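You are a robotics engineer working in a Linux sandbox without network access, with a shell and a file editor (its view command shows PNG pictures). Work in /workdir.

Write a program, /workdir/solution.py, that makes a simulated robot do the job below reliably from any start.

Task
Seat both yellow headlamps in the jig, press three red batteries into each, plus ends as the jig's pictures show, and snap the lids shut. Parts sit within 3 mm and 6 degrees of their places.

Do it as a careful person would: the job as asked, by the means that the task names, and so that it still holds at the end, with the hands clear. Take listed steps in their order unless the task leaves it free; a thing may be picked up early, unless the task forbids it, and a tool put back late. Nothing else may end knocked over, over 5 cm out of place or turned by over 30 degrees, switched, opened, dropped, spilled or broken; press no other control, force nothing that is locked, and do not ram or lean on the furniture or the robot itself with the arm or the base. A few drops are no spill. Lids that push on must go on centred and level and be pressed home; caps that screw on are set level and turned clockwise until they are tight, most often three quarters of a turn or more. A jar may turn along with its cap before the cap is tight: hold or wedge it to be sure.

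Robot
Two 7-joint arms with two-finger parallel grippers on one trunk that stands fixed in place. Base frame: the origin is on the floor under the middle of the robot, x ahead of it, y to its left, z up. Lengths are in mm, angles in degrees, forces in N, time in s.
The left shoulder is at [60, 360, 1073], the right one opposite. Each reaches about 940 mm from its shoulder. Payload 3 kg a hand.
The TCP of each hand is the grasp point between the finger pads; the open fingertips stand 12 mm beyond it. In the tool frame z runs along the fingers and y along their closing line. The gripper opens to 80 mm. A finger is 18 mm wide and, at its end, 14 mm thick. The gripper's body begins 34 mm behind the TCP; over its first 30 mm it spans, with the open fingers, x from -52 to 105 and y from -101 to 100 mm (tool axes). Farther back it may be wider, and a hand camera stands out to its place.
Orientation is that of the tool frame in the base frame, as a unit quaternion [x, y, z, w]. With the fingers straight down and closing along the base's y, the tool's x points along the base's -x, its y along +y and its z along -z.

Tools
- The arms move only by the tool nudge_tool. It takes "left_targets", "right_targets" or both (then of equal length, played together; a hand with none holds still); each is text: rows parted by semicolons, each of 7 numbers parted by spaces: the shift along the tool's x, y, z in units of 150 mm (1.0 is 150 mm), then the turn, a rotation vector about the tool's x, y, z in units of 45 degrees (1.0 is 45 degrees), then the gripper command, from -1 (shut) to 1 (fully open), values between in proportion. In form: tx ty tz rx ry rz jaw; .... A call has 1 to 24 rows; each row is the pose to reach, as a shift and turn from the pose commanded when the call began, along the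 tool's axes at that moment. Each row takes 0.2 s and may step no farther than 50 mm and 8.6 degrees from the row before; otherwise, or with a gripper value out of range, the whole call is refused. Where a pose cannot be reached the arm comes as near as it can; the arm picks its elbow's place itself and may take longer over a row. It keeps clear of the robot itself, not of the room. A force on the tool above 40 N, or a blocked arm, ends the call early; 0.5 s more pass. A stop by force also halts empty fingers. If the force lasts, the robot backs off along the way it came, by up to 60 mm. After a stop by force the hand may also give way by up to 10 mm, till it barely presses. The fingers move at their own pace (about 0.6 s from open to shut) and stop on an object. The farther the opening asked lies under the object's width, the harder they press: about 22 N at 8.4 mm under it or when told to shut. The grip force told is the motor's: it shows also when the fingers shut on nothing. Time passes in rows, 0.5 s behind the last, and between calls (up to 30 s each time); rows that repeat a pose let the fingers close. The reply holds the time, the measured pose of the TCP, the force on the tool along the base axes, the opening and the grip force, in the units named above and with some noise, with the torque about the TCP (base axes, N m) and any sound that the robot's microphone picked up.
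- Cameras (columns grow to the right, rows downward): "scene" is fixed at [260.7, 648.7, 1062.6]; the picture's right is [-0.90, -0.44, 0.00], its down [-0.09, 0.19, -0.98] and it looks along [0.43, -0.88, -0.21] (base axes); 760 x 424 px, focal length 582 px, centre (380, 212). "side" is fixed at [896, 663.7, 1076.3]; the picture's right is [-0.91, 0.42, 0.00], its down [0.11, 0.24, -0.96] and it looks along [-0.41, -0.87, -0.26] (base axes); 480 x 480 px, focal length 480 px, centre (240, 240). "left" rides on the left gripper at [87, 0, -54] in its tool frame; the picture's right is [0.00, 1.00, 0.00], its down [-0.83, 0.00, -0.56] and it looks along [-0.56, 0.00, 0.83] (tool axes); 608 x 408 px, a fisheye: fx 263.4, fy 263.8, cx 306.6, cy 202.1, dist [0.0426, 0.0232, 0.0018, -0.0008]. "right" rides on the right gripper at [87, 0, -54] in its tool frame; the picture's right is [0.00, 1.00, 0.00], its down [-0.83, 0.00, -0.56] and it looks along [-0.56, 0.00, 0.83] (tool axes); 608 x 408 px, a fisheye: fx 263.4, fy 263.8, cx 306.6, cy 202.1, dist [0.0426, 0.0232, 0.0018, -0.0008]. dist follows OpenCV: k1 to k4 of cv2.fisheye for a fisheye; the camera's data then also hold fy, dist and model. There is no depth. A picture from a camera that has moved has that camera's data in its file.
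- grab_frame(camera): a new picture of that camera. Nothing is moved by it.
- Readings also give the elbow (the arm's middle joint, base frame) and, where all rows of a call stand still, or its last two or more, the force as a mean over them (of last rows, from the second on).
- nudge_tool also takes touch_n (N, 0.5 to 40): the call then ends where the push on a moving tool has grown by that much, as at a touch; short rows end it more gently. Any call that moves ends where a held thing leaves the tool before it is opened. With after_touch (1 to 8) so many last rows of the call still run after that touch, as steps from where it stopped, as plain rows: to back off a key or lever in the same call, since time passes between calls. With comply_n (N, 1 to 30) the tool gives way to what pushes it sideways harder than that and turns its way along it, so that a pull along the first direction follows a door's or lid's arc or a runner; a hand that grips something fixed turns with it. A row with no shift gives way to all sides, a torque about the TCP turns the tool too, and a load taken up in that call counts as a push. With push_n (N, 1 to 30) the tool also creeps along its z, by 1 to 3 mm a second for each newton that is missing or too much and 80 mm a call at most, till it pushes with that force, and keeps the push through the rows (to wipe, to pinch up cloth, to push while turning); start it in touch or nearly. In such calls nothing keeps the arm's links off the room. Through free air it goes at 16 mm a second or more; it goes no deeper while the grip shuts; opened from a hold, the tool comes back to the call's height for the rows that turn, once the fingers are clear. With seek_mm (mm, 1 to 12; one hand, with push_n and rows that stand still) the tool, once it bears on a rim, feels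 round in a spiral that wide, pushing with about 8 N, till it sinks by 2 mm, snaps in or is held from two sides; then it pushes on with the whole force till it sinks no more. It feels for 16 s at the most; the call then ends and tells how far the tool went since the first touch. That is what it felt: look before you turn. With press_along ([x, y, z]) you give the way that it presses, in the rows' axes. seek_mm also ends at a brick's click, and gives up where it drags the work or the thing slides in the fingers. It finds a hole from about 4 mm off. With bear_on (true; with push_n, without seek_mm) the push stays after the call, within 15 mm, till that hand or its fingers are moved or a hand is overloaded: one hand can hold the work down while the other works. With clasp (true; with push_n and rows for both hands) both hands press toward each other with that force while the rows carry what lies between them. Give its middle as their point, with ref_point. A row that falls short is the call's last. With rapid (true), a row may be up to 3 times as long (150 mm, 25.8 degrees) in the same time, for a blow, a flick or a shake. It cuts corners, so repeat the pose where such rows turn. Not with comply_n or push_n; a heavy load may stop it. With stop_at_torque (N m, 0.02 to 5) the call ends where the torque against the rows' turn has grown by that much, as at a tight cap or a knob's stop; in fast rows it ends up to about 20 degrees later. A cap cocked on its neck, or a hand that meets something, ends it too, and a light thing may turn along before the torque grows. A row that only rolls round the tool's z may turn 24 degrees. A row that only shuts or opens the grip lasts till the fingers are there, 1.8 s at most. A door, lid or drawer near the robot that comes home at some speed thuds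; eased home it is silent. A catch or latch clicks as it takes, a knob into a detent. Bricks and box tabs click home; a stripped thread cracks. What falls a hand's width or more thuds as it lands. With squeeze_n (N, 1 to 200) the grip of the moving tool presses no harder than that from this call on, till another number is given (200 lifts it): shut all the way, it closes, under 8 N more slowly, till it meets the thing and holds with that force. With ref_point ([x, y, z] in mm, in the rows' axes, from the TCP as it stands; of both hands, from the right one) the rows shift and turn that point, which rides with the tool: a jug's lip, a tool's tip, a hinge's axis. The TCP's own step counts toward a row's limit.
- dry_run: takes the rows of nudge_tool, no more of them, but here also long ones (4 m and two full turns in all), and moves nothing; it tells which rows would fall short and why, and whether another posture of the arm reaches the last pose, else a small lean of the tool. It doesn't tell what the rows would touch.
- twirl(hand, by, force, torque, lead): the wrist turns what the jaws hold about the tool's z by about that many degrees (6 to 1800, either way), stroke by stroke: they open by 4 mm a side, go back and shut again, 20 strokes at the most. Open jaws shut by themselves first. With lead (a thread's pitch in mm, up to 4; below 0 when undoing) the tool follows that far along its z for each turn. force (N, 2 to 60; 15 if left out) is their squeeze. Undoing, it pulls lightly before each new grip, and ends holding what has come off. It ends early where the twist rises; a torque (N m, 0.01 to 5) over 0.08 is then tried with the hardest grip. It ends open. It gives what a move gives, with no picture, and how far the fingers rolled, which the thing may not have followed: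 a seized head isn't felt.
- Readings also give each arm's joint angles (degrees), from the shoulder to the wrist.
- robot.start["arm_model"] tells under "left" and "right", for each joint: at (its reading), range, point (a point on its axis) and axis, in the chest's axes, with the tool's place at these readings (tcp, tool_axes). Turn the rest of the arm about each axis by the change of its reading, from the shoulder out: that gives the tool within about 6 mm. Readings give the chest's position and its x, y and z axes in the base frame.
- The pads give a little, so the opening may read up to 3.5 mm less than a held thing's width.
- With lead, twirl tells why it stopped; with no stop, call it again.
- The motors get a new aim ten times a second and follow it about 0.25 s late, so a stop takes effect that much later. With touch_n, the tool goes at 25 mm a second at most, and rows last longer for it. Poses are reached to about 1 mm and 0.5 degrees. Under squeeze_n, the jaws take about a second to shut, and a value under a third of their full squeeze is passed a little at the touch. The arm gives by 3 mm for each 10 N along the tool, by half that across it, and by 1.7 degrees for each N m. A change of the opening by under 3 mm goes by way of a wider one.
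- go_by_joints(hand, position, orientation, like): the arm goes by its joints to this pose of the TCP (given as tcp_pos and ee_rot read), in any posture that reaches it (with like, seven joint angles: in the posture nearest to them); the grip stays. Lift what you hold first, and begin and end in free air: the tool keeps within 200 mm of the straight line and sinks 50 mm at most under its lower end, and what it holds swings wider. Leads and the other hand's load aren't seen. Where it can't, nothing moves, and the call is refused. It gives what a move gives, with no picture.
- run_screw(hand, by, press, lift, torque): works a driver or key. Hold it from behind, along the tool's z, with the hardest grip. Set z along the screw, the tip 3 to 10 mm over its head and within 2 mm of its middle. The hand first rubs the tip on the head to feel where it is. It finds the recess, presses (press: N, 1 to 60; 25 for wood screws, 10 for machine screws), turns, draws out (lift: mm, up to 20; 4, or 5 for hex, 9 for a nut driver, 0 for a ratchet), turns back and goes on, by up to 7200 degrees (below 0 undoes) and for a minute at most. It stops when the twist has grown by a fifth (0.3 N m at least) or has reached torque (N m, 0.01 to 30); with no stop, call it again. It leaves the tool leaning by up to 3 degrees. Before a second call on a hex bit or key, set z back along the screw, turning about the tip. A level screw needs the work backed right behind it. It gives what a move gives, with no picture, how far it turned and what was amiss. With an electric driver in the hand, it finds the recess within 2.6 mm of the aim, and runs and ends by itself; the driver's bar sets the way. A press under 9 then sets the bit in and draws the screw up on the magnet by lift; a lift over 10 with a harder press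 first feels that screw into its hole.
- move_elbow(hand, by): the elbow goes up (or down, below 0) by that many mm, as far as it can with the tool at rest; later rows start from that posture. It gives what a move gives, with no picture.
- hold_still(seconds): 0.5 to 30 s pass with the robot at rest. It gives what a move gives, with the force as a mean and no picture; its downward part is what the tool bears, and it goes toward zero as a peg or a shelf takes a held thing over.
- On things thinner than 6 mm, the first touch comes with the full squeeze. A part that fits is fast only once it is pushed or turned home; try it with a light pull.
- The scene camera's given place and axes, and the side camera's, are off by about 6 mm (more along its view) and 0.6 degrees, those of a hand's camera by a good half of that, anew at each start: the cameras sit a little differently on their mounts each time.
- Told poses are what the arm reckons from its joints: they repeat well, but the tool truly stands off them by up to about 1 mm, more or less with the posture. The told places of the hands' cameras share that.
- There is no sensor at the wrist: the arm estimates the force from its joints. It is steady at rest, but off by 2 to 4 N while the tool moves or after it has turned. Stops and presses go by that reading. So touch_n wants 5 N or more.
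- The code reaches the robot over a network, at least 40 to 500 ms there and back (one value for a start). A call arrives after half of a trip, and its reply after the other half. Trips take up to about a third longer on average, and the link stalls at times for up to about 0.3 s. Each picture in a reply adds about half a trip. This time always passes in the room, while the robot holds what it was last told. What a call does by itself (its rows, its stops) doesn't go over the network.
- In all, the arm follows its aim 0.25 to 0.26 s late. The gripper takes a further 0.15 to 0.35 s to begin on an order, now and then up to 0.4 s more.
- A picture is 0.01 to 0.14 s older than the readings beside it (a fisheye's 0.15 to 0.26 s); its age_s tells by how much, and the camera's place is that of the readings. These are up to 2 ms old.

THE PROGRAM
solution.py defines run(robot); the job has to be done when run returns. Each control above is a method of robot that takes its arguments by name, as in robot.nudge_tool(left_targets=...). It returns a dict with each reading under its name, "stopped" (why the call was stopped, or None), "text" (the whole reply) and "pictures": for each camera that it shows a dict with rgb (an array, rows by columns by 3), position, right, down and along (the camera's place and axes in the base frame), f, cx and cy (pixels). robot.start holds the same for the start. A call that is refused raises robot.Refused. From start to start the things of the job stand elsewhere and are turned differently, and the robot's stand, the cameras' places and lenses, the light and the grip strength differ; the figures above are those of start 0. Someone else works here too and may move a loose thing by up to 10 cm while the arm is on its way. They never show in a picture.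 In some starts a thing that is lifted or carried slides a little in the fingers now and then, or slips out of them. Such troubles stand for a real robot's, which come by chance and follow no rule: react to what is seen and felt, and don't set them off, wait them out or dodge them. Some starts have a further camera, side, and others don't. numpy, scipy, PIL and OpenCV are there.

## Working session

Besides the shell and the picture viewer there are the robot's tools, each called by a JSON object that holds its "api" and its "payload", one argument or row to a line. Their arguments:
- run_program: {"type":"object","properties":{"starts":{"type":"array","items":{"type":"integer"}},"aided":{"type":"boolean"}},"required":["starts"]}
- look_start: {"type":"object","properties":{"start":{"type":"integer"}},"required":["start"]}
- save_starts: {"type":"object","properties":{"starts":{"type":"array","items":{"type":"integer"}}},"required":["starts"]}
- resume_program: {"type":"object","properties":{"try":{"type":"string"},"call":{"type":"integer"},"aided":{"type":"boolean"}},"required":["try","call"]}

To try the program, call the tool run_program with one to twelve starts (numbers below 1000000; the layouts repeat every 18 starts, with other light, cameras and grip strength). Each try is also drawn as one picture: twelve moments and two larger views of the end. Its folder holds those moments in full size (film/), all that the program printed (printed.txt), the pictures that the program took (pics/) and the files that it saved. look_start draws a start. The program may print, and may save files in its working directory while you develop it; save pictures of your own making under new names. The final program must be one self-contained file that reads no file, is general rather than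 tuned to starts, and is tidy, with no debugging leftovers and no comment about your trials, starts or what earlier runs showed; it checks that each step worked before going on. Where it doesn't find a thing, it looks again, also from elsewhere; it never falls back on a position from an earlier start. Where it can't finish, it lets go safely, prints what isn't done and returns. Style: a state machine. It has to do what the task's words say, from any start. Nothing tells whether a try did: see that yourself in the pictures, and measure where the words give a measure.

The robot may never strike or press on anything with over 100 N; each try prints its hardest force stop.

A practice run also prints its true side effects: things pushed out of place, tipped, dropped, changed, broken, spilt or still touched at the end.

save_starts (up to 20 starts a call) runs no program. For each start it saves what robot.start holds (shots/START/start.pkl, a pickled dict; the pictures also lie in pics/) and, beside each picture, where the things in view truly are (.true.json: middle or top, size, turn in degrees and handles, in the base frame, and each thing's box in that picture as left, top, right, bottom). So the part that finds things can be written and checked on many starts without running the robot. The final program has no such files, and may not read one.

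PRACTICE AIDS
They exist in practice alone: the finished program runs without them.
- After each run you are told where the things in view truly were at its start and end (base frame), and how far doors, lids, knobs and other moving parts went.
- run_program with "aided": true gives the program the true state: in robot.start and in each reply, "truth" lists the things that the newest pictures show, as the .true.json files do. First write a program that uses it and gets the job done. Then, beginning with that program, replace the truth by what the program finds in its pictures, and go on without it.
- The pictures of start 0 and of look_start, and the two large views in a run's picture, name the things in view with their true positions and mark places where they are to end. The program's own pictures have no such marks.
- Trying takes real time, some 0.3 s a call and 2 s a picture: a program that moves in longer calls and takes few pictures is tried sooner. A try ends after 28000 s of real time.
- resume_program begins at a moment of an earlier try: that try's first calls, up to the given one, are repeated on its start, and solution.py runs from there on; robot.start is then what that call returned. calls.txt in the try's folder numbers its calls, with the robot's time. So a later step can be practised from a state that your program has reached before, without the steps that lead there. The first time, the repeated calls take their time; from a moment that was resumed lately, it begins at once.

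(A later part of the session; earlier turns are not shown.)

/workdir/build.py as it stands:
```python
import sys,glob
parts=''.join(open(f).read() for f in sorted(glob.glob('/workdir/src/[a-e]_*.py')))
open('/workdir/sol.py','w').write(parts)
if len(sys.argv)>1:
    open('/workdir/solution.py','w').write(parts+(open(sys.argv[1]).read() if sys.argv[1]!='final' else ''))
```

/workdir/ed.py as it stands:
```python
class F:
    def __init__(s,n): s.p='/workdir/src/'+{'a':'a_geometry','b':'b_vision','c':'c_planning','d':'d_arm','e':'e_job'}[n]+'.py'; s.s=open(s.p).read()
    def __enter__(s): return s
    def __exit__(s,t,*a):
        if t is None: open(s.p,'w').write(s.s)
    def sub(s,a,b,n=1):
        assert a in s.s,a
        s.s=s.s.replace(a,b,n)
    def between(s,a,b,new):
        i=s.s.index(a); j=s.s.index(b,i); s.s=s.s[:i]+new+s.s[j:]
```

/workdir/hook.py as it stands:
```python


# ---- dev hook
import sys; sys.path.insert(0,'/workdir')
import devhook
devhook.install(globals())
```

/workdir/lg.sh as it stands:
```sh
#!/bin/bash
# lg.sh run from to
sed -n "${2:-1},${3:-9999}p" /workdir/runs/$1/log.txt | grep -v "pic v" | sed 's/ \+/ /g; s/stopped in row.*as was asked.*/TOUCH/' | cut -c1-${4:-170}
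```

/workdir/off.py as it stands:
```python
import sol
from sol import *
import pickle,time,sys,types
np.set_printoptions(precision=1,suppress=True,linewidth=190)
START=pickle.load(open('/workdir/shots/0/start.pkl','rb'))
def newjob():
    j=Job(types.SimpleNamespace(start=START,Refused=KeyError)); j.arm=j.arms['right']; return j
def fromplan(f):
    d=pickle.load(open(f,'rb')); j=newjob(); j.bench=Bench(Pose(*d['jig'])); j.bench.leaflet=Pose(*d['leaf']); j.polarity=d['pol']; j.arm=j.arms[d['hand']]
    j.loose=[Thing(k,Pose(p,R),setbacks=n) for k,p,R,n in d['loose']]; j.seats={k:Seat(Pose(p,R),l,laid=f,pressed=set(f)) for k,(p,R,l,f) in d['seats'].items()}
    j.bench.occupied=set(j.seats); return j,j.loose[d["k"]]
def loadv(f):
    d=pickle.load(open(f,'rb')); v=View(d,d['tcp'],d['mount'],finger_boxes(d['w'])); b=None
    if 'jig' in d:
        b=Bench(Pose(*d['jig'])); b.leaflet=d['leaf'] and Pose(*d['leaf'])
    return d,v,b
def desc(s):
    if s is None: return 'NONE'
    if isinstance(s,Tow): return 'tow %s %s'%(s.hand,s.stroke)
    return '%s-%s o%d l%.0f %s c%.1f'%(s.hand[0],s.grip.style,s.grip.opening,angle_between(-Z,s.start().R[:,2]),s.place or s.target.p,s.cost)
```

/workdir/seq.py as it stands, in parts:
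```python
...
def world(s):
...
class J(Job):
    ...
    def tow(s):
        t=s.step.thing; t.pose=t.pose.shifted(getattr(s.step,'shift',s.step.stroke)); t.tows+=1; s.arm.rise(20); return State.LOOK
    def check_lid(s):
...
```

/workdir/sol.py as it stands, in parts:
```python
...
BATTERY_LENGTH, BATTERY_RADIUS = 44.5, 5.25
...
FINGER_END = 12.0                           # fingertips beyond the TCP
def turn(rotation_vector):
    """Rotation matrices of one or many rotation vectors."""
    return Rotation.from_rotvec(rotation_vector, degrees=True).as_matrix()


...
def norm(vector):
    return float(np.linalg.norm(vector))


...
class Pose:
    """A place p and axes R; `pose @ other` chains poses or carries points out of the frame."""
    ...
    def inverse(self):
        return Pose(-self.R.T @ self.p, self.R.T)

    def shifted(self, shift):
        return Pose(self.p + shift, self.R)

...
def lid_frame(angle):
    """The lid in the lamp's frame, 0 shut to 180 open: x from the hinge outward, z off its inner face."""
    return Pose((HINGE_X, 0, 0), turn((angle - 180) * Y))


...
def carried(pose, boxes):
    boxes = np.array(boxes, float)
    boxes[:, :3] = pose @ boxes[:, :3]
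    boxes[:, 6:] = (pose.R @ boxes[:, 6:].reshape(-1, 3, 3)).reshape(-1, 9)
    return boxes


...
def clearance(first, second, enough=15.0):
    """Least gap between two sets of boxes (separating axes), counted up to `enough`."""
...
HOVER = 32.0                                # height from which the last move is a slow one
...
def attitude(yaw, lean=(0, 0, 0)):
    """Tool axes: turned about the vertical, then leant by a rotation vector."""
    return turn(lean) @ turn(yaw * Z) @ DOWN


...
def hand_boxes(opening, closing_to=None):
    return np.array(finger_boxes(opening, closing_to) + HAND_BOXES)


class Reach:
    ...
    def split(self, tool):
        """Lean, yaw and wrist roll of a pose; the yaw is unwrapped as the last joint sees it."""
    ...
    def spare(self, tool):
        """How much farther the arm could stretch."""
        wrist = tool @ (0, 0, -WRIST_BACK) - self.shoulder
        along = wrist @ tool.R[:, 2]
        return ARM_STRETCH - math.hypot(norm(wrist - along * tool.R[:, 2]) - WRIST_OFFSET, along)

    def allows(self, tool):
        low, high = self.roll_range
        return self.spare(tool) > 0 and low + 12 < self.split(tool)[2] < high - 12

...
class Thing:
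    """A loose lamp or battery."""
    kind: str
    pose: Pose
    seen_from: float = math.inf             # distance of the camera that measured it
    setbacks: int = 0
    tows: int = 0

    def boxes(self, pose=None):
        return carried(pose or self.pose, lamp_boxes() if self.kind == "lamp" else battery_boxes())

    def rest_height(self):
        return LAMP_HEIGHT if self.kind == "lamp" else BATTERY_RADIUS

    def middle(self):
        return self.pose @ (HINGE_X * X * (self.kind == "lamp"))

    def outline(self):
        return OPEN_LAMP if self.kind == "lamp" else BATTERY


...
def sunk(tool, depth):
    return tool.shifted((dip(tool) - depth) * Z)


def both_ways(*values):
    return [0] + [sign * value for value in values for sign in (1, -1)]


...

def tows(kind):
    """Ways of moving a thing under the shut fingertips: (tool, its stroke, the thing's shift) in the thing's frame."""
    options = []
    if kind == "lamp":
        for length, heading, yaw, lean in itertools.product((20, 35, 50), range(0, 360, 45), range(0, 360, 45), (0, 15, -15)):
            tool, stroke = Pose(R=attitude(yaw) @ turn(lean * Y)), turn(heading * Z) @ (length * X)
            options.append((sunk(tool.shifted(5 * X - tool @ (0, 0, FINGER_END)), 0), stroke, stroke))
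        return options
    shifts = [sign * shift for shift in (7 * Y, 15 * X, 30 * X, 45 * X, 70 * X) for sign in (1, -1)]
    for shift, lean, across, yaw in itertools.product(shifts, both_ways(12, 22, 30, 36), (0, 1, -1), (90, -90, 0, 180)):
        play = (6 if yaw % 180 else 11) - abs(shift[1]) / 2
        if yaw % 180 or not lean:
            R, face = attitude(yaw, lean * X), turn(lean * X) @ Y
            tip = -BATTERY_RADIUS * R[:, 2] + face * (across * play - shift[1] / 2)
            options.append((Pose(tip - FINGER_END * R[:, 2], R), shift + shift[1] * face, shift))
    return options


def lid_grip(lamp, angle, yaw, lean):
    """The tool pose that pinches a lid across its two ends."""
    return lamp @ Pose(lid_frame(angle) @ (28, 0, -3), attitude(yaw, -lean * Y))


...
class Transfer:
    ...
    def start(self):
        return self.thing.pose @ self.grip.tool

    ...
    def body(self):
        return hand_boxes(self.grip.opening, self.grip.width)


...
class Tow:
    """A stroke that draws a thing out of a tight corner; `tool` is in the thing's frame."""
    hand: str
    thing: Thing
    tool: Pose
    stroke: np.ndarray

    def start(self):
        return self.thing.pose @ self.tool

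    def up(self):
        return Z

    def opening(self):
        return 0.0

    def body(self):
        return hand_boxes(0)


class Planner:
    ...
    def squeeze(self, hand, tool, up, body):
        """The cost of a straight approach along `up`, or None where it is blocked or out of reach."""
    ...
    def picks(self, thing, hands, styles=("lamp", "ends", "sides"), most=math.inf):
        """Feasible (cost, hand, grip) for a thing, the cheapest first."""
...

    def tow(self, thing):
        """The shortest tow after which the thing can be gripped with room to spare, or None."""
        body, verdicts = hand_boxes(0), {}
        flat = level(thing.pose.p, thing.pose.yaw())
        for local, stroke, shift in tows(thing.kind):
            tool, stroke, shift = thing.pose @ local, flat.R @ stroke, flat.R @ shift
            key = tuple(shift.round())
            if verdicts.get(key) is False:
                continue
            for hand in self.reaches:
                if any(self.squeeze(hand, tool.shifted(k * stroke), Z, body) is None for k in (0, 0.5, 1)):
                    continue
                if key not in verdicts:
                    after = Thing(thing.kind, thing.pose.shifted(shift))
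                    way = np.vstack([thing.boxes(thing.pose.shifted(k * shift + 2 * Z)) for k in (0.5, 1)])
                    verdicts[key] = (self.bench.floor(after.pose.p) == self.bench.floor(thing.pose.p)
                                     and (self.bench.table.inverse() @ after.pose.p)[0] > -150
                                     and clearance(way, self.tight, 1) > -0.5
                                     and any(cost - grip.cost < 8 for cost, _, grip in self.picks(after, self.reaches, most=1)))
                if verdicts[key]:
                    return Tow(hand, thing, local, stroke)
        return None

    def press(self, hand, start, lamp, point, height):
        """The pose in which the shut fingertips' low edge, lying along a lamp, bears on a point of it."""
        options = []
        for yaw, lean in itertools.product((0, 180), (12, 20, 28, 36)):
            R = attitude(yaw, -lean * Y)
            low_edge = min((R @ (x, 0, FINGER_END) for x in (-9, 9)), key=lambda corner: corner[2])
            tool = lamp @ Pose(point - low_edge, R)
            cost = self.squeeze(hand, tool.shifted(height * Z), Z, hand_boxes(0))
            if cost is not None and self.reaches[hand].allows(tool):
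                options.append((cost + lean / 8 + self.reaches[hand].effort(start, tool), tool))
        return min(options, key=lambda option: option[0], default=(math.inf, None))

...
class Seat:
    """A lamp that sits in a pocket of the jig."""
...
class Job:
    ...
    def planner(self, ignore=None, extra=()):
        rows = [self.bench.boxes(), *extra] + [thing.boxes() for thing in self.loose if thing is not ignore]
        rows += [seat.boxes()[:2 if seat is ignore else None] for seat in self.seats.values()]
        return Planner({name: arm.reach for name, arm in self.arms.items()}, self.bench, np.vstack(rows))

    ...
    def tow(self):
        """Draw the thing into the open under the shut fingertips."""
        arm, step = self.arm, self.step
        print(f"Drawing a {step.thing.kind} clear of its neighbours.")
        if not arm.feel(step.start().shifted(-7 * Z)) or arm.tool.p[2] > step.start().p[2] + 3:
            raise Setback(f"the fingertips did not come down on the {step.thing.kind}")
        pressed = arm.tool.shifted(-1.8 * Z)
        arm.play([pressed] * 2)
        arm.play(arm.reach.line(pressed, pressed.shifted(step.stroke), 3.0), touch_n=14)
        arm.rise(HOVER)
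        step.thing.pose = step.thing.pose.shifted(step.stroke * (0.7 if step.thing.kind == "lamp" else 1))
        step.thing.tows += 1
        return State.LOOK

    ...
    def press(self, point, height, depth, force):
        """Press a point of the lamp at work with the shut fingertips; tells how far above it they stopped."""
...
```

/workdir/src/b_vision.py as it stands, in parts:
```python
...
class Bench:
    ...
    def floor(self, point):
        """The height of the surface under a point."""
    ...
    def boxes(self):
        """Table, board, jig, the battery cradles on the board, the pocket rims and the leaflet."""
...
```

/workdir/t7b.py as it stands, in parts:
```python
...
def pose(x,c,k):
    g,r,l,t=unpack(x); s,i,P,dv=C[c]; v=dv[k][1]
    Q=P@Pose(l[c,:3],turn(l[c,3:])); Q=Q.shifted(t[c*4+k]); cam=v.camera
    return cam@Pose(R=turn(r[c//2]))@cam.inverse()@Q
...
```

```bash
cd /workdir && cat > t10.py <<'E'
from seq import *
j=newjob(); j.bench,_=world(9); j.seats={p:Seat(j.bench.pocket(p)) for p in (0,1)}
for pocket in (0,1):
  seat=j.seats[pocket]; pl=j.planner(ignore=seat)
  for hand in ('left','right'):
    for yaw in (180,0):
        print(pocket,hand,yaw)
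        for ang in (180,160,140,100):
            s=''
            for lean in range(0,76,4):
                t=lid_grip(seat.pose,ang,yaw,lean); r=pl.reaches[hand]
                s+='R' if r.spare(t)<0 else 'J' if not r.allows(t) else 'x' if clearance(carried(t,hand_boxes(76,66)),pl.tight,1)<.2 else '.'
            print('   ',ang,s,round(r.spare(lid_grip(seat.pose,ang,yaw,30))))
E
python t10.py
```

```text
0 left 180
    180 RRRRRRRRRRRRxxxxxxx -18
    160 RRRRRRRRRRR.xxxxxxx -15
    140 RRRRRRRRRR....xxxxx -10
    100 RRRRRRR............ 6
0 left 0
    180 RRRRRRRRRRRRxxxxxxx -18
    160 RRRRRRRRRRRxxxxxxxx -15
    140 RRRRRRRRRR.xxxxxxxx -10
    100 RRRRRRR......xxxxxx 6
0 right 180
    180 RRRRRRRRRRRRRRRRRRR -35
    160 RRRRRRRRRRRRRRRRRRR -33
    140 RRRRRRRRRRRRRRRRRRR -27
    100 RRRRRRRRRR......... -12
0 right 0
    180 RRRRRRRRRRRRRRRRRRR -35
    160 RRRRRRRRRRRRRRRRRRR -33
    140 RRRRRRRRRRRRRRRRRRR -27
    100 RRRRRRRRRR...xxxxxx -12
1 left 180
    180 RRRRRR....xxxxxxxxx 17
    160 RRRRRR......xxxxxxx 20
    140 RRRRR.........xxxxx 25
    100 RRR................ 42
1 left 0
    180 RRRRRR..xxxxxxxxxxx 17
    160 RRRRRR....xxxxxxxxx 20
    140 RRRRR......xxxxxxxx 25
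    100 RRR..........xxxxxx 42
1 right 180
    180 RRRRRRRRRRRRRRRRRRR -84
    160 RRRRRRRRRRRRRRRRRRR -81
    140 RRRRRRRRRRRRRRRRRRR -77
    100 RRRRRRRRRRRRRRRRRRR -62
1 right 0
    180 RRRRRRRRRRRRRRRRRRR -84
    160 RRRRRRRRRRRRRRRRRRR -81
    140 RRRRRRRRRRRRRRRRRRR -77
    100 RRRRRRRRRRRRRRRRRRR -62
```

```bash
cd /workdir && cat > e1.py <<'E'
from ed import F
with F('c') as f:
    f.between("def lid_grip(","@dataclass\nclass Transfer",'''def lid_grip(lamp, angle, yaw, lean, radius, depth):
    """The tool pose that pinches a lid across its two ends, `radius` from the hinge and `depth` beyond the TCP."""
    return lamp @ Pose(lid_frame(angle) @ (radius, 0, -3), attitude(yaw, -lean * Y)) @ Pose(-depth * Z)


''')
    f.sub('''        for lean in range(0, 44, 4):
            arc = []
            for step in np.arange(0, min(41, angle - last + 4), 4):
                tool = lid_grip(lamp, angle - step, yaw, lean + step)''','''        for pinch, lean in itertools.product(((28, 0), (22, 5), (17, 6)), range(0, 48, 4)):
            arc = []
            for step in np.arange(0, min(41, angle - last + 4), 4):
                tool = lid_grip(lamp, angle - step, yaw, lean + step, *pinch)''')
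    f.sub('''            best = arc if len(arc) > len(best) else best
''','''            best = arc if len(arc) > len(best) + 2 * (pinch[1] > 0 and len(best) > 3) else best
''')
E
python e1.py; python build.py hook.py; sed -i 's/lid_grip(seat.pose,ang,yaw,lean)/lid_grip(seat.pose,ang,yaw,lean,17,6)/; s/ang,yaw,30)/ang,yaw,30,17,6)/; s/for pocket in (0,1):/for pocket in (0,):/' t10.py; python t10.py | head -10; python seq.py 9 v
python - <<'E'
from seq import *
for s in (2,17):
    b,th=world(s)
    print(s,'leaflet',b.leaflet.p,b.leaflet.yaw())
    for t in th:
        if t.kind=='battery' and t.pose.p[0]>820:
            print(t.pose.p,t.pose.yaw(),'ends in leaflet frame',b.leaflet.inverse()@(t.pose@[(22,0,0),(-22,0,0)]),'in table',b.table.inverse()@(t.pose@[(22,0,0),(-22,0,0)]))
E
```

```text
0 left 180
    180 RRRRRRRRR.....xxxxx -4
    160 RRRRRRRR.......xxxx -3
    140 RRRRRRRR.........xx 0
    100 RRRRRRR............ 9
0 left 0
    180 RRRRRRRRR.xxxxxxxxx -4
    160 RRRRRRRR...xxxxxxxx -3
    140 RRRRRRRR....xxxxxxx 0
    100 RRRRRRR......xxxxxx 9
9 [818.  70.] 12s steps 9 tows 0 [] 0
   l [-150  204]: l-lamp o80 l10 (1,) c1.2
   l [ -2 183]: l-lamp o80 l25 (0,) c3.1
   b [ -55 -152]: l-ends o57 l25 (1, 0) c6.0
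   b [-153    7]: l-ends o57 l0 (1, 1) c1.7
   b [ -86 -120]: l-ends o57 l0 (1, 2) c5.2
   b [-151 -110]: l-ends o57 l0 (0, 0) c4.5
   b [ -32 -228]: r-sides o24 l0 [ 793.  -100.   756.2] c11.0
   b [ -25 -170]: r-ends o57 l0 (0, 1) c7.0
   b [-150 -246]: r-ends o57 l0 (0, 2) c11.0
2 leaflet [926.6 -92.6 740. ] -2.0
[ 914.  -275.   745.2] -92.0 ends in leaflet frame [[  -6.2 -204.7    5.2]
 [  -6.2 -160.7    5.2]] in table [[ 145.2 -267.     5.2]
 [ 146.8 -223.     5.2]]
[857.   -1.  756.2] -93.0 ends in leaflet frame [[-73.1  67.2  16.2]
 [-72.3 111.1  16.2]] in table [[87.8  7.  16.2]
 [90.2 51.  16.2]]
17 leaflet [847.5  27.3 740. ] 1.0
[ 840.  -247.   745.2] 59.99999999999999 ends in leaflet frame [[  -1.  -255.3    5.2]
 [ -23.6 -293.     5.2]] in table [[ 133.  -247.9    5.2]
 [ 111.  -286.1    5.2]]
```

```bash
cd /workdir && cat > t11.py <<'E'
from seq import *
names=['table','board','jig']+['cradle']*12+['rim']*2+['leaf','leafback']
def why(pl,hand,tool,body):
    r=pl.reaches[hand]
    if r.spare(tool)<0 or r.spare(tool.shifted(HOVER*Z))<0: return 'R%.0f'%r.spare(tool)
    if not r.allows(tool): return 'J'
    out=[]
    for i,b in enumerate(carried(tool,body)):
        for k,o in enumerate(pl.tight):
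            c=clearance([b],[o],1)
            if c<.2: out.append('%d-%s%.0f'%(i,names[k] if k<len(names) else 'thing',c))
    return ' '.join(out) or 'ok'
if __name__=='__main__':
  for s in (17,2):
    j=newjob(); j.bench,j.loose=world(s); t=[t for t in j.loose if t.kind=='battery' and t.pose.p[0]>820 and t.pose.p[1]<-200][0]
    j.loose=[t]; pl=j.planner(ignore=t); print(s,desc(pl.tow(t)))
    for local,stroke,shift in tows('battery'):
        if abs(shift[0]-(-45 if s==17 else 0))<1 and shift[1]<=0:
            tool=t.pose@local; lean,yaw,_=pl.reaches['right'].split(tool)
            w=[why(pl,'right',tool.shifted(k*(t.pose.R@stroke)),hand_boxes(0)) for k in (0,1)]
            if w[0][0] not in 'RJ' and len(w[0])<30: print('  ',local.p,'yaw %.0f lean %.0f'%(yaw,norm(lean)),w)
E
python t11.py | cut -c1-170
```

```text
17 NONE
   [ 0.   0.  17.2] yaw 60 lean 0 ['3-board-0', 'ok']
   [ 0.  11.  17.2] yaw 60 lean 0 ['0-board-0 3-board-0', 'ok']
   [ 0.   3.6 16.9] yaw 150 lean 12 ['3-board-2 6-leaf-18 7-leaf-8', 'ok']
   [ 0.   3.6 16.9] yaw -30 lean 12 ['0-board-2 6-leaf-18 7-leaf-8', 'ok']
   [-0.  -2.3 18.1] yaw -30 lean 12 ['6-leaf-22 7-leaf-11', 'ok']
   [ 0.   6.5 16. ] yaw 150 lean 22 ['0-board-1 3-board-4 6-leaf-10', 'ok']
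   [ 0.   6.5 16. ] yaw -30 lean 22 ['0-board-4 3-board-1 6-leaf-10', 'ok']
   [ 0.  12.  13.7] yaw 150 lean 22 ['0-board-6 3-board-7 6-leaf-7', 'ok']
   [-0.   0.9 18.2] yaw 150 lean 22 ['6-leaf-14', 'ok']
   [-0.   0.9 18.2] yaw -30 lean 22 ['6-leaf-14', 'ok']
   [ 0.   8.6 14.9] yaw 150 lean 30 ['0-board-2 3-board-6 6-leaf-5', 'ok']
   [ 0.  13.8 11.9] yaw 150 lean 30 ['0-board-8 3-board-9 6-leaf-2', 'ok']
   [-0.   3.4 17.9] yaw 150 lean 30 ['3-board-1 6-leaf-7', 'ok']
   [ 0.  10.1 14. ] yaw 150 lean 36 ['0-board-3 3-board-7 6-leaf-1', 'ok']
   [-0.   5.3 17.5] yaw 150 lean 36 ['3-board-1 6-leaf-3', 'ok']
2 NONE
   [ 0.  -3.2 17.3] yaw -2 lean 22 ['ok', 'ok']
   [ 0.  -3.2 17.3] yaw 178 lean 22 ['9-leaf-19 9-leafback-16', '9-leaf-8 9-leafback-3']
   [ 0.  -0.9 18.2] yaw -2 lean 22 ['ok', 'ok']
   [ 0.  -0.9 18.2] yaw 178 lean 22 ['9-leaf-21 9-leafback-17', '9-leaf-10 9-leafback-5']
   [ 0.  -5.5 16.4] yaw -2 lean 22 ['ok', '9-cradle-1']
   [ 0.  -5.5 16.4] yaw 178 lean 22 ['9-leaf-17 9-leafback-14', '9-leaf-7 9-leafback-0']
   [ 0.  -5.6 16.7] yaw -2 lean 30 ['9-board-3 9-cradle-4', '9-board-6 9-cradle-15']
   [ 0.  -5.6 16.7] yaw 178 lean 30 ['9-leaf-1 9-leafback-1', 'ok']
   [ 0.  -3.4 17.9] yaw -2 lean 30 ['9-board-2 9-cradle-2', '9-board-5 9-cradle-15']
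   [ 0.  -3.4 17.9] yaw 178 lean 30 ['9-leaf-2 9-leafback-1', 'ok']
   [ 0.  -7.8 15.4] yaw -2 lean 30 ['9-board-4 9-cradle-7', '9-board-8 9-cradle-15']
   [ 0.  -7.8 15.4] yaw 178 lean 30 ['ok', 'ok']
   [ 0.  -7.3 16. ] yaw 178 lean 36 ['ok', '8-cradle-1']
   [ 0.  -5.3 17.5] yaw 178 lean 36 ['ok', 'ok']
   [ 0.  -9.3 14.5] yaw 178 lean 36 ['ok', '8-cradle-1']
```

```bash
cd /workdir && cat > e1.py <<'E'
from ed import F
with F('c') as f:
    f.sub("    tows: int = 0\n","")
    f.between("def tows(kind):","def lid_grip(",'''def lamp_tows():
    """Shifts of a lamp under the shut fingertips, each with the (tool, stroke) pairs that bring it about."""
    tools = [Pose(R=attitude(yaw) @ turn(lean * Y)) for lean in both_ways(15) for yaw in range(0, 360, 45)]
    tools = [sunk(tool.shifted(5 * X - tool @ (0, 0, FINGER_END)), 0) for tool in tools]
    shifts = [turn(heading * Z) @ (length * X) for length in (20, 35, 50) for heading in range(0, 360, 45)]
    return [(shift, [(tool, shift) for tool in tools]) for shift in shifts]


def battery_tows():
    """The same for a battery: it slides along its axis, and sideways it rolls half as far as the fingertips go."""
    options = []
    for shift in (sign * shift for shift in (7 * Y, 15 * X, 30 * X, 45 * X, 70 * X) for sign in (1, -1)):
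        ways = []
        for lean, across, yaw in itertools.product(both_ways(12, 22, 30, 36), (0, 1, -1), (90, -90, 0, 180)):
            R, face = (attitude(yaw, lean * X), turn(lean * X) @ Y) if yaw % 180 else (attitude(yaw, lean * Y), Y)
            play = (6 if yaw % 180 else 11) - abs(shift[1]) / 2
            tool = Pose(face * (across * play - shift[1] / 2) - FINGER_END * R[:, 2], R)
            tool = tool.shifted(-BATTERY_RADIUS * R[:, 2]) if yaw % 180 else sunk(tool, -BATTERY_RADIUS)
            ways.append((tool, shift + shift[1] * face))
        options.append((shift, ways))
    return options


TOWS = {"lamp": lamp_tows(), "battery": battery_tows()}


''')
    f.sub('''    stroke: np.ndarray

''','''    stroke: np.ndarray
    target: Pose

''')
    f.between("    def tow(self, thing):","    def press(",'''    def strokes(self, thing):
        """For each shift that leaves a thing on the same surface, a tow that brings it about."""
        bench, flat = self.bench, turn(thing.pose.yaw() * Z)
        for shift, ways in TOWS[thing.kind]:
            target = thing.pose.shifted(flat @ shift)
            swept = np.vstack([thing.boxes(thing.pose.shifted(k * flat @ shift + 2 * Z)) for k in (0.5, 1)])
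            if (bench.floor(target.p) != bench.floor(thing.pose.p) or (bench.table.inverse() @ target.p)[0] < -150
                    or clearance(swept, self.tight, 1) < -0.5):
                continue
            best, least = None, math.inf
            for (tool, stroke), hand in itertools.product(ways, self.reaches):
                tow, cost = Tow(hand, thing, tool, flat @ stroke, target), 0
                for k in (0, 1, 0.5):
                    extra = self.squeeze(hand, tow.start().shifted(k * tow.stroke), Z, tow.body())
                    cost += math.inf if extra is None else extra
                    if cost >= least:
                        break
                else:
                    best, least = tow, cost
                if least < 8:
                    break
            if best:
                yield best

    def tow(self, thing, most=3):
        """The first stroke of the shortest series after which the thing can be gripped with room to spare, or None."""
        queue, visited = [(None, thing, 1)], [thing.pose.p]
        for first, stage, count in queue:
            for tow in self.strokes(stage):
                if len(visited) < 40 and min(norm(tow.target.p - point) for point in visited) > 3:
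                    visited.append(tow.target.p)
                    after = Thing(thing.kind, tow.target)
                    if any(cost - grip.cost < 8 for cost, _, grip in self.picks(after, self.reaches, most=1)):
                        return first or tow
                    queue += [(first or tow, after, count + 1)] * (count < most)
        return None

''')
with F('e') as f:
    f.sub('''        step.thing.pose = step.thing.pose.shifted(step.stroke * (0.7 if step.thing.kind == "lamp" else 1))
        step.thing.tows += 1
''','''        step.thing.pose = step.target
''')
E
python e1.py; python build.py hook.py; sed -i "s/t.pose=t.pose.shifted(getattr(s.step,'shift',s.step.stroke)); t.tows+=1/t.pose=s.step.target/" seq.py; (python seq.py 2 5 v > tmp/a.txt 2>&1 & python seq.py 17 15 v > tmp/b.txt 2>&1; wait); cat tmp/a.txt tmp/b.txt | cut -c1-200 | grep -v "ends o57 l0\|lamp o80 l0"
```

```text
2 [768. -30.] 11s steps 13 tows 2 [] 0
   b [89 29]: l-ends o57 l35 [788.  100.  756.2] c10.0
   l [ 36 242]: l-lamp o80 l12 (1,) c1.2
   l [-85 257]: l-lamp o80 l6 (0,) c3.3
   b [ -12 -230]: r-sides o15 l0 [ 743.  -200.   756.2] c15.0
   b [ 146 -245]: tow right [-13.5   0.5  -2.6]
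   b [ 139 -245]: tow right [-13.5   0.5  -2.6]
   b [ 132 -245]: r-ends o57 l31 (0, 2) c5.7
   b [  31 -293]: r-sides o24 l0 [ 743.  -200.   756.2] c7.1
5 [718.  20.] 12s steps 10 tows 1 [] 0
   b [100 -39]: r-sides o24 l25 [ 693.  -150.   756.2] c7.0
   l [ 74 244]: l-lamp o80 l22 (1,) c0.0
   b [ -97 -114]: l-ends o52 l0 (0, 1) c1.4
   b [ -16 -282]: tow right [14.9  1.3  0. ]
17 [718.  20.] 14s steps 12 tows 1 [] 0
   b [93 78]: l-ends o57 l10 [ 693.  -130.   756.2] c3.2
   b [ 122 -267]: tow right [ -7.5 -13.    0. ]
   b [ 114 -280]: r-sides o15 l15 [ 693.  -150.   756.2] c8.9
   b [  14 -294]: r-sides o24 l0 [ 693.  -150.   756.2] c5.5
15 [718. -80.] 12s steps 10 tows 1 [] 0
   l [-120  217]: r-lamp o80 l15 (0,) c0.0
   l [ 78 218]: tow left [-17.   10.6   0. ]
   l [ 61 229]: l-lamp o80 l10 (1,) c1.2
   b [-143 -167]: r-ends o52 l0 (0, 0) c1.4
   b [ -34 -242]: r-sides o24 l0 [ 693.  -250.   756.2] c3.9
```

{"api": "run_program", "payload": {
  "starts": [1,2,9,17],
  "aided": true
}}

```text
start 1: the program ran to its end; ended at 840 s after 475 calls; force stops 1, the hardest at 40 N; side effects: none; picture: runs/017_start1/film.png
truly, at the start (base frame, mm): winter headlamp middle [571.0, 156.0, 750.0], turned 50.0 degrees; lithium battery middle [799.0, 186.0, 756.0], turned 120.0 degrees; lithium battery middle [818.0, -189.0, 745.0], turned 149.0 degrees; lithium battery middle [817.0, 117.0, 756.0], turned 147.0 degrees; winter headlamp middle [635.0, 379.0, 751.0], turned -22.0 degrees; lithium battery middle [795.0, -140.0, 756.0], turned 138.0 degrees; lithium battery middle [591.0, -144.0, 745.0], turned 125.0 degrees; lithium battery middle [679.0, -187.0, 745.0], turned -141.0 degrees; battery contact spring middle [585.0,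 174.0, 757.0], slid to -0.0 (shut 0.0, open 3.0); headlamp button middle [554.0, 170.0, 749.0], slid to -0.0 (shut 0.0, open 2.0); winter headlamp lid middle [619.0, 341.0, 758.0], turned to 180.0 degrees (shut 0.0, open 180.0); winter headlamp lid middle [602.0, 130.0, 757.0], turned to 180.0 degrees (shut 0.0, open 180.0); battery contact spring middle [656.0, 371.0, 757.0], slid to -0.0 (shut 0.0, open 3.0); headlamp button middle [643.0, 399.0, 749.0], slid to -0.0 (shut 0.0, open 2.0); lamp jig middle [718.0, 120.0, 762.0], turned -90.0 degrees; lamp kit board middle [725.0, 100.0, 751.0], turned -90.0 degrees
truly, at the end (base frame, mm): winter headlamp middle [736.0, 170.0, 777.0], turned 90.0 degrees; lithium battery middle [736.0, 70.0, 782.0], turned -90.0 degrees; lithium battery middle [736.0, 170.0, 782.0], turned 90.0 degrees; lithium battery middle [724.0, 71.0, 782.0], turned 90.0 degrees; winter headlamp middle [735.0, 71.0, 777.0], turned 90.0 degrees; lithium battery middle [747.0, 71.0, 782.0], turned 90.0 degrees; lithium battery middle [724.0, 171.0, 782.0], turned 90.0 degrees; lithium battery middle [748.0, 171.0, 782.0], turned -90.0 degrees; door middle [100.0, -572.0, 999.0], turned to -0.0 degrees (shut 0.0, open 100.0); battery contact spring middle [736.0, 195.0, 784.0], slid to 1.4 (shut 0.0, open 3.0); headlamp button middle [714.0, 170.0, 776.0], slid to -0.0 (shut 0.0, open 2.0)
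truly, parts that move: battery contact spring slides from 0 (shut) to 3 (open) mm: -0 at the start, -0 to 1.6 on the way, 1.4 at the end; headlamp button slides from 0 (shut) to 2 (open) mm: -0 at the start, -0 to -0 on the way, -0 at the end; winter headlamp lid turns from 0 (shut) to 180 (open) degrees: 180 at the start, 180 to 180 on the way, 180 at the end; winter headlamp lid turns from 0 (shut) to 180 (open) degrees: 180 at the start, 180 to 180 on the way, 180 at the end; door turns from 0 (shut) to 100 (open) degrees: 0 at the start, 0 to 0 on the way, -0 at the end; winter headlamp lid turns from 0 (shut) to 180 (open) degrees: 180 at the start, 180 to 180 on the way, 180 at the end; winter headlamp lid turns from 0 (shut) to 180 (open) degrees: 180 at the start, 180 to 180 on the way, 180 at the end; winter headlamp lid turns from 0 (shut) to 180 (open) degrees: 180 at the start, 180 to 180 on the way, 180 at the end
arm was blocked (forearm on something outside); the commanded pose is now the measured one
Setback in INSPECT: the right arm was stopped on its way: stopped in row 2 (right hand): the arm was blocked (forearm on something outside); the commanded pose is now the measured one
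Setback in INSPECT: the right arm was stopped on its way: stopped in row 2 (right hand): the arm was blocked (forearm on something outside); the commanded pose is now the measured one
Setback in INSPECT: the right arm was stopped on its way: stopped in row 3 (right hand): the arm was blocked (forearm on something outside); the commanded pose is now the measured one
Setback in INSPECT: the right arm was stopped on its way: stopped in row 3 (right hand): the arm was blocked; the commanded pose is now the measured one
Setback in INSPECT: the right arm was stopped on its way: stopped in row 2 (right hand): the arm was blocked; the commanded pose is now the measured one
Setback in INSPECT: the right arm was stopped on its way: stopped in row 3 (right hand): the arm was blocked; the commanded pose is now the measured one
A battery is pressed in.
Setback in GRASP: the jaws closed to 0 mm on the battery
A battery is pressed in.
A battery is pressed in.
Setback in LAY_BATTERY: the battery stops 3 mm too high
Setback in LAY_BATTERY: the battery stops 3 mm too high
A battery is moved to a handier spot.
Setback in LOOK: no arm can get at the battery
A battery is pressed in.
Setback in GRASP: the jaws closed to 0 mm on the battery
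Setback in PRESS_BATTERY: the battery stands 9 mm proud of its slot
Setback in AIM: no arm can get at the battery
Setback in AIM: no arm can get at the battery
Setback in AIM: no arm can get at the battery
Setback in AIM: no arm can get at the battery
A battery is pressed in.
Setback in GRASP: the jaws closed to 0 mm on the battery
Setback in GRASP: the jaws closed to 0 mm on the battery
Setback in GRASP: the jaws closed to 0 mm on the battery
Setback in LOOK: no arm can get at the battery
Setback in GRASP: the jaws closed to 0 mm on the battery
A battery is no longer where it was seen.
Setback in GRASP: the jaws closed to 0 mm on the battery
Setback in GRASP: the jaws closed to 0 mm on the battery
Setback in GRASP: the jaws closed to 0 mm on the battery
Setback in GRASP: the jaws closed to 0 mm on the battery
Setback in GRASP: the jaws closed to 0 mm on the battery
Not done: the right headlamp's lid is not shut; the left headlamp holds only 1 seated batteries and is open

start 2: the program ran to its end; ended at 619 s after 287 calls; force stops 0; side effects: none; picture: runs/017_start2/film.png
truly, at the start (base frame, mm): winter headlamp middle [804.0, 209.0, 759.0], turned 142.0 degrees; lithium battery middle [756.0, -260.0, 756.0], turned -105.0 degrees; lithium battery middle [914.0, -275.0, 745.0], turned -92.0 degrees; lithium battery middle [624.0, -29.0, 745.0], turned -95.0 degrees; winter headlamp middle [682.0, 224.0, 756.0], turned 164.0 degrees; lithium battery middle [652.0, -155.0, 745.0], turned -105.0 degrees; lithium battery middle [857.0, -1.0, 756.0], turned -93.0 degrees; lithium battery middle [799.0, -323.0, 745.0], turned 143.0 degrees; headlamp button middle [676.0, 204.0, 761.0], slid to -0.0 (shut 0.0, open 2.0); winter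 headlamp lid middle [694.0, 263.0, 750.0], turned to 179.7 degrees (shut 0.0, open 180.0); headlamp button middle [791.0, 193.0, 762.0], slid to -0.0 (shut 0.0, open 2.0); winter headlamp lid middle [831.0, 242.0, 755.0], turned to 180.0 degrees (shut 0.0, open 180.0); lamp jig middle [768.0, -30.0, 762.0], turned -90.0 degrees; lamp kit board middle [775.0, -50.0, 751.0], turned -90.0 degrees
truly, at the end (base frame, mm): winter headlamp middle [786.0, 20.0, 777.0], turned 90.0 degrees; lithium battery middle [786.0, -80.0, 782.0], turned -90.0 degrees; lithium battery middle [798.0, -78.0, 782.0], turned 90.0 degrees; lithium battery middle [786.0, 19.0, 782.0], turned -90.0 degrees; winter headlamp middle [786.0, -79.0, 777.0], turned 90.0 degrees; lithium battery middle [774.0, -78.0, 782.0], turned 90.0 degrees; lithium battery middle [774.0, 21.0, 782.0], turned 90.0 degrees; lithium battery middle [798.0, 21.0, 782.0], turned 90.0 degrees; door middle [150.0, -722.0, 999.0], turned to 0.0 degrees (shut 0.0, open 100.0)
truly, parts that move: headlamp button slides from 0 (shut) to 2 (open) mm: -0 at the start, -0 to -0 on the way, -0 at the end; winter headlamp lid turns from 0 (shut) to 180 (open) degrees: 179.7 at the start, 179.6 to 179.7 on the way, 179.6 at the end; winter headlamp lid turns from 0 (shut) to 180 (open) degrees: 180 at the start, 180 to 180 on the way, 180 at the end; door turns from 0 (shut) to 100 (open) degrees: 0 at the start, 0 to 0 on the way, 0 at the end; battery contact spring slides from 0 (shut) to 3 (open) mm: -0 at the start, -0 to 1.6 on the way, 1.4 at the end; winter headlamp lid turns from 0 (shut) to 180 (open) degrees: 180 at the start, 26.3 to 180 on the way, 27.5 at the end; winter headlamp lid turns from 0 (shut)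 to 180 (open) degrees: 180 at the start, 180 to 180 on the way, 180 at the end; winter headlamp lid turns from 0 (shut) to 180 (open) degrees: 180 at the start, -0 to 180 on the way, -0 at the end
A battery is moved to a handier spot.
A headlamp is seated.
A headlamp is seated.
A battery is pressed in.
A battery is pressed in.
A battery is pressed in.
A battery is pressed in.
Drawing a battery clear of its neighbours.
A battery is pressed in.
A battery is moved to a handier spot.
A battery is pressed in.
A lid is snapped shut.
A lid is snapped shut.
Both headlamps are loaded and shut.

start 9: the program ran to its end; ended at 966 s after 243 calls; force stops 0; side effects: none; picture: runs/017_start9/film.png
truly, at the start (base frame, mm): winter headlamp middle [668.0, 274.0, 750.0], turned 63.0 degrees; lithium battery middle [665.0, 77.0, 745.0], turned 48.0 degrees; lithium battery middle [786.0, -158.0, 756.0], turned -32.0 degrees; lithium battery middle [668.0, -176.0, 745.0], turned -67.0 degrees; winter headlamp middle [816.0, 253.0, 761.0], turned 27.0 degrees; lithium battery middle [763.0, -82.0, 756.0], turned 16.0 degrees; lithium battery middle [732.0, -50.0, 756.0], turned 6.0 degrees; lithium battery middle [667.0, -40.0, 745.0], turned 58.0 degrees; headlamp button middle [649.0, 284.0, 749.0], slid to -0.0 (shut 0.0, open 2.0); winter headlamp lid middle [704.0, 255.0, 757.0], turned to 180.0 degrees (shut 0.0, open 180.0); lamp jig middle [818.0, 70.0, 762.0], turned -90.0 degrees; lamp kit board middle [825.0, 50.0, 751.0], turned -90.0 degrees; headlamp button middle [806.0, 272.0, 760.0], slid to -0.0 (shut 0.0, open 2.0)
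truly, at the end (base frame, mm): winter headlamp middle [836.0, 20.0, 777.0], turned 90.0 degrees; lithium battery middle [665.0, 77.0, 745.0], turned 48.0 degrees; lithium battery middle [786.0, -158.0, 756.0], turned -32.0 degrees; lithium battery middle [668.0, -176.0, 745.0], turned -67.0 degrees; winter headlamp middle [836.0, 120.0, 777.0], turned 90.0 degrees; lithium battery middle [823.0, 21.0, 782.0], turned 90.0 degrees; lithium battery middle [836.0, 19.0, 782.0], turned -90.0 degrees; lithium battery middle [847.0, 21.0, 782.0], turned 90.0 degrees; door middle [200.0, -622.0, 999.0], turned to 0.0 degrees (shut 0.0, open 100.0)
truly, parts that move: headlamp button slides from 0 (shut) to 2 (open) mm: -0 at the start, -0 to -0 on the way, -0 at the end; winter headlamp lid turns from 0 (shut) to 180 (open) degrees: 180 at the start, 180 to 180 on the way, 180 at the end; door turns from 0 (shut) to 100 (open) degrees: 0 at the start, 0 to 0 on the way, 0 at the end; winter headlamp lid turns from 0 (shut) to 180 (open) degrees: 180 at the start, 180 to 180 on the way, 180 at the end; winter headlamp lid turns from 0 (shut) to 180 (open) degrees: 180 at the start, 180 to 180 on the way, 180 at the end; battery contact spring slides from 0 (shut) to 3 (open) mm: -0 at the start, -0 to 1.6 on the way, -0 at the end; winter headlamp lid turns from 0 (shut) to 180 (open) degrees: 180 at the start, 180 to 180 on the way, 180 at the end; winter headlamp lid turns from 0 (shut) to 180 (open) degrees: 180 at the start, 180 to 180 on the way, 180 at the end
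Setback in LOCATE: the jig is not seen from close by
A headlamp is seated.
Setback in SEAT_LAMP: the lamp stops 4 mm too high
Setback in SEAT_LAMP: the lamp stops 5 mm too high
A lamp is moved to a handier spot.
A lamp is no longer where it was seen.
Setback in SEAT_LAMP: the lamp stops 5 mm too high
Setback in SEAT_LAMP: the lamp stops 5 mm too high
A lamp is moved to a handier spot.
A headlamp is seated.
A battery is pressed in.
A battery is pressed in.
A battery is pressed in.
Setback in LOOK: no arm can get at the battery
Setback in LOOK: no arm can get at the battery
Setback in LOOK: no arm can get at the battery
Setback in LOOK: no arm can get at the battery
Setback in LOOK: no arm can get at the battery
Setback in LOOK: no arm can get at the battery
Setback in LOOK: no arm can get at the battery
A battery is no longer where it was seen.
Setback in LOOK: no arm can get at the battery
Setback in LOOK: no arm can get at the battery
Setback in LOOK: no arm can get at the battery
Setback in LOOK: no arm can get at the battery
Setback in LOOK: no arm can get at the battery
Setback in LOOK: no arm can get at the battery
Setback in LOOK: no arm can get at the battery
Setback in LOOK: no arm can get at the battery
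Setback in LOOK: no arm can get at the battery
Setback in LOOK: no arm can get at the battery
Setback in LOOK: no arm can get at the battery
Setback in LOOK: no arm can get at the battery
Setback in LOOK: no arm can get at the battery
Setback in LOOK: no arm can get at the battery
Setback in LOOK: no arm can get at the battery
Setback in LOOK: no arm can get at the battery
Setback in LOOK: no arm can get at the battery
A battery is no longer where it was seen.
Setback in LOOK: no arm can get at the battery
A battery is no longer where it was seen.
Setback in LOOK: no arm can get at the battery
Not done: the right headlamp's lid is not shut; the left headlamp holds only 0 seated batteries and is open

start 17: the program ran to its end; ended at 145 s after 104 calls; force stops 0; side effects: none; picture: runs/017_start17/film.png
truly, at the start (base frame, mm): winter headlamp middle [707.0, 187.0, 761.0], turned -67.0 degrees; lithium battery middle [732.0, -274.0, 745.0], turned 108.0 degrees; lithium battery middle [565.0, -16.0, 745.0], turned -59.0 degrees; lithium battery middle [596.0, -260.0, 745.0], turned -49.0 degrees; winter headlamp middle [561.0, 104.0, 750.0], turned 83.0 degrees; lithium battery middle [840.0, -247.0, 745.0], turned 60.0 degrees; lithium battery middle [563.0, -86.0, 745.0], turned -90.0 degrees; lithium battery middle [811.0, 98.0, 756.0], turned 78.0 degrees; winter headlamp lid middle [669.0, 171.0, 768.0], turned to 180.0 degrees (shut 0.0, open 180.0); battery contact spring middle [563.0, 127.0, 757.0], slid to -0.0 (shut 0.0, open 3.0); winter headlamp lid middle [602.0, 99.0, 757.0], turned to 180.0 degrees (shut 0.0, open 180.0); headlamp button middle [540.0, 107.0, 749.0], slid to -0.0 (shut 0.0, open 2.0); lamp kit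 board middle [725.0, 0.0, 751.0], turned -90.0 degrees; lamp jig middle [718.0, 20.0, 762.0], turned -90.0 degrees; headlamp leaflet middle [944.0, 29.0, 873.0], turned -89.0 degrees
truly, at the end (base frame, mm): winter headlamp middle [707.0, 187.0, 761.0], turned -67.0 degrees; lithium battery middle [732.0, -274.0, 745.0], turned 108.0 degrees; lithium battery middle [565.0, -16.0, 745.0], turned -59.0 degrees; lithium battery middle [596.0, -260.0, 745.0], turned -49.0 degrees; winter headlamp middle [589.0, 69.0, 750.0], turned 90.0 degrees; lithium battery middle [840.0, -247.0, 745.0], turned 60.0 degrees; lithium battery middle [563.0, -86.0, 745.0], turned -90.0 degrees; lithium battery middle [694.0, -130.0, 756.0], turned 91.0 degrees; winter headlamp lid middle [669.0, 171.0, 768.0], turned to 180.0 degrees (shut 0.0, open 180.0); door middle [100.0, -672.0, 999.0], turned to 0.0 degrees (shut 0.0, open 100.0); battery contact spring middle [589.0, 92.0, 757.0], slid to -0.0 (shut 0.0, open 3.0)
truly, parts that move: winter headlamp lid turns from 0 (shut) to 180 (open) degrees: 180 at the start, 180 to 180 on the way, 180 at the end; battery contact spring slides from 0 (shut) to 3 (open) mm: -0 at the start, -0 to -0 on the way, -0 at the end; winter headlamp lid turns from 0 (shut) to 180 (open) degrees: 180 at the start, 180 to 180 on the way, 180 at the end; headlamp button slides from 0 (shut) to 2 (open) mm: -0 at the start, -0 to -0 on the way, -0 at the end; door turns from 0 (shut) to 100 (open) degrees: 0 at the start, 0 to 0 on the way, 0 at the end; winter headlamp lid turns from 0 (shut) to 180 (open) degrees: 180 at the start, 180 to 180 on the way, 180 at the end; winter headlamp lid turns from 0 (shut) to 180 (open) degrees: 180 at the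 start, 180 to 180 on the way, 180 at the end; winter headlamp lid turns from 0 (shut) to 180 (open) degrees: 180 at the start, 180 to 180 on the way, 180 at the end
A battery is moved to a handier spot.
Setback in SEAT_LAMP: the lamp stops 3 mm too high
Setback in SEAT_LAMP: the lamp stops 3 mm too high
Setback in CARRY: the chosen spot is taken
Setback in CARRY: the chosen spot is taken
Setback in CARRY: the chosen spot is taken
Setback in CARRY: the chosen spot is taken
Setback in CARRY: the chosen spot is taken
Setback in CARRY: the chosen spot is taken
Setback in CARRY: the chosen spot is taken
Setback in CARRY: the chosen spot is taken
Setback in CARRY: the chosen spot is taken
Setback in CARRY: the chosen spot is taken
Setback in CARRY: the chosen spot is taken
Setback in CARRY: the chosen spot is taken
Setback in CARRY: the chosen spot is taken
Setback in CARRY: the chosen spot is taken
Setback in CARRY: the chosen spot is taken
Setback in CARRY: the chosen spot is taken
Setback in CARRY: the chosen spot is taken
Setback in CARRY: the chosen spot is taken
Setback in CARRY: the chosen spot is taken
Setback in CARRY: the chosen spot is taken
Setback in CARRY: the chosen spot is taken
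Setback in CARRY: the chosen spot is taken
Setback in CARRY: the chosen spot is taken
Setback in CARRY: the chosen spot is taken
Setback in CARRY: the chosen spot is taken
Setback in CARRY: the chosen spot is taken
Setback in CARRY: the chosen spot is taken
Setback in CARRY: the chosen spot is taken
Setback in CARRY: the chosen spot is taken
Not done: no headlamp is seated in the right pocket; no headlamp is seated in the left pocket
```

```bash
cd /workdir && n=$(grep -n "^swing_lid" runs/017_start2/log.txt | head -1 | cut -d: -f1); ./lg.sh 017_start2 $n 9999 170 | awk '/^ #/{l=$0; if (st ~ /snap/) print; next} {st=$0; print}' ; ls runs/017_start2/film | head -20
```

```text
swing_lid 
check_lid 
 lid 22.0 [([789.0, 20.0, 801.0], 26.7), ([827.0, -80.0, 784.0], 180.0)]
choose; loose []
snap_lid 
 #252 t=529 l [780.4 20.6 855.8] yaw -180 lean 12 f [-1.3 0.3 -0.1] w 0.0 
 #253 t=531 l [780.4 20.6 841.1] yaw -180 lean 12 f [ 0. -0.5 1.2] w 0.0 
 #254 t=536 l [779.7 20.2 807. ] yaw -180 lean 12 f [-0.7 1.1 2.8] w 0.0 ['heard: click']
 #255 t=538 l [779.8 20.1 844.3] yaw -180 lean 12 f [ 0.5 -0.6 -3. ] w 0.0 
check_lid 
 lid 0.0 [([785.0, 20.0, 792.0], -0.0), ([827.0, -80.0, 784.0], 180.0)]
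choose; loose []
swing_lid 
check_lid 
 lid 28.0 [([789.0, -79.0, 801.0], 27.5), ([785.0, 20.0, 792.0], -0.0)]
choose; loose []
snap_lid 
 #280 t=601 r [779.2 -79.8 856.2] yaw 180 lean 12 f [1. 0.6 1.4] w 0.0 
 #281 t=602 r [779.2 -80.3 840.8] yaw 180 lean 12 f [1.1 0.9 2.4] w 0.0 
 #282 t=607 r [779.3 -79.7 807.2] yaw 180 lean 12 f [ 1.6 0. -0.2] w 0.0 TOUCH
 #283 t=609 r [779.3 -79.3 847.1] yaw 180 lean 12 f [-0.8 0.4 -2.5] w 0.0 
check_lid 
 lid 0.0 [([785.0, -79.0, 792.0], -0.0), ([785.0, 20.0, 792.0], -0.0)]
choose; loose []
finish 
00_0s.png
01_28s.png
02_62s.png
03_89s.png
04_114s.png
05_149s.png
06_200s.png
07_252s.png
08_314s.png
09_389s.png
10_509s.png
11_619s.png
```

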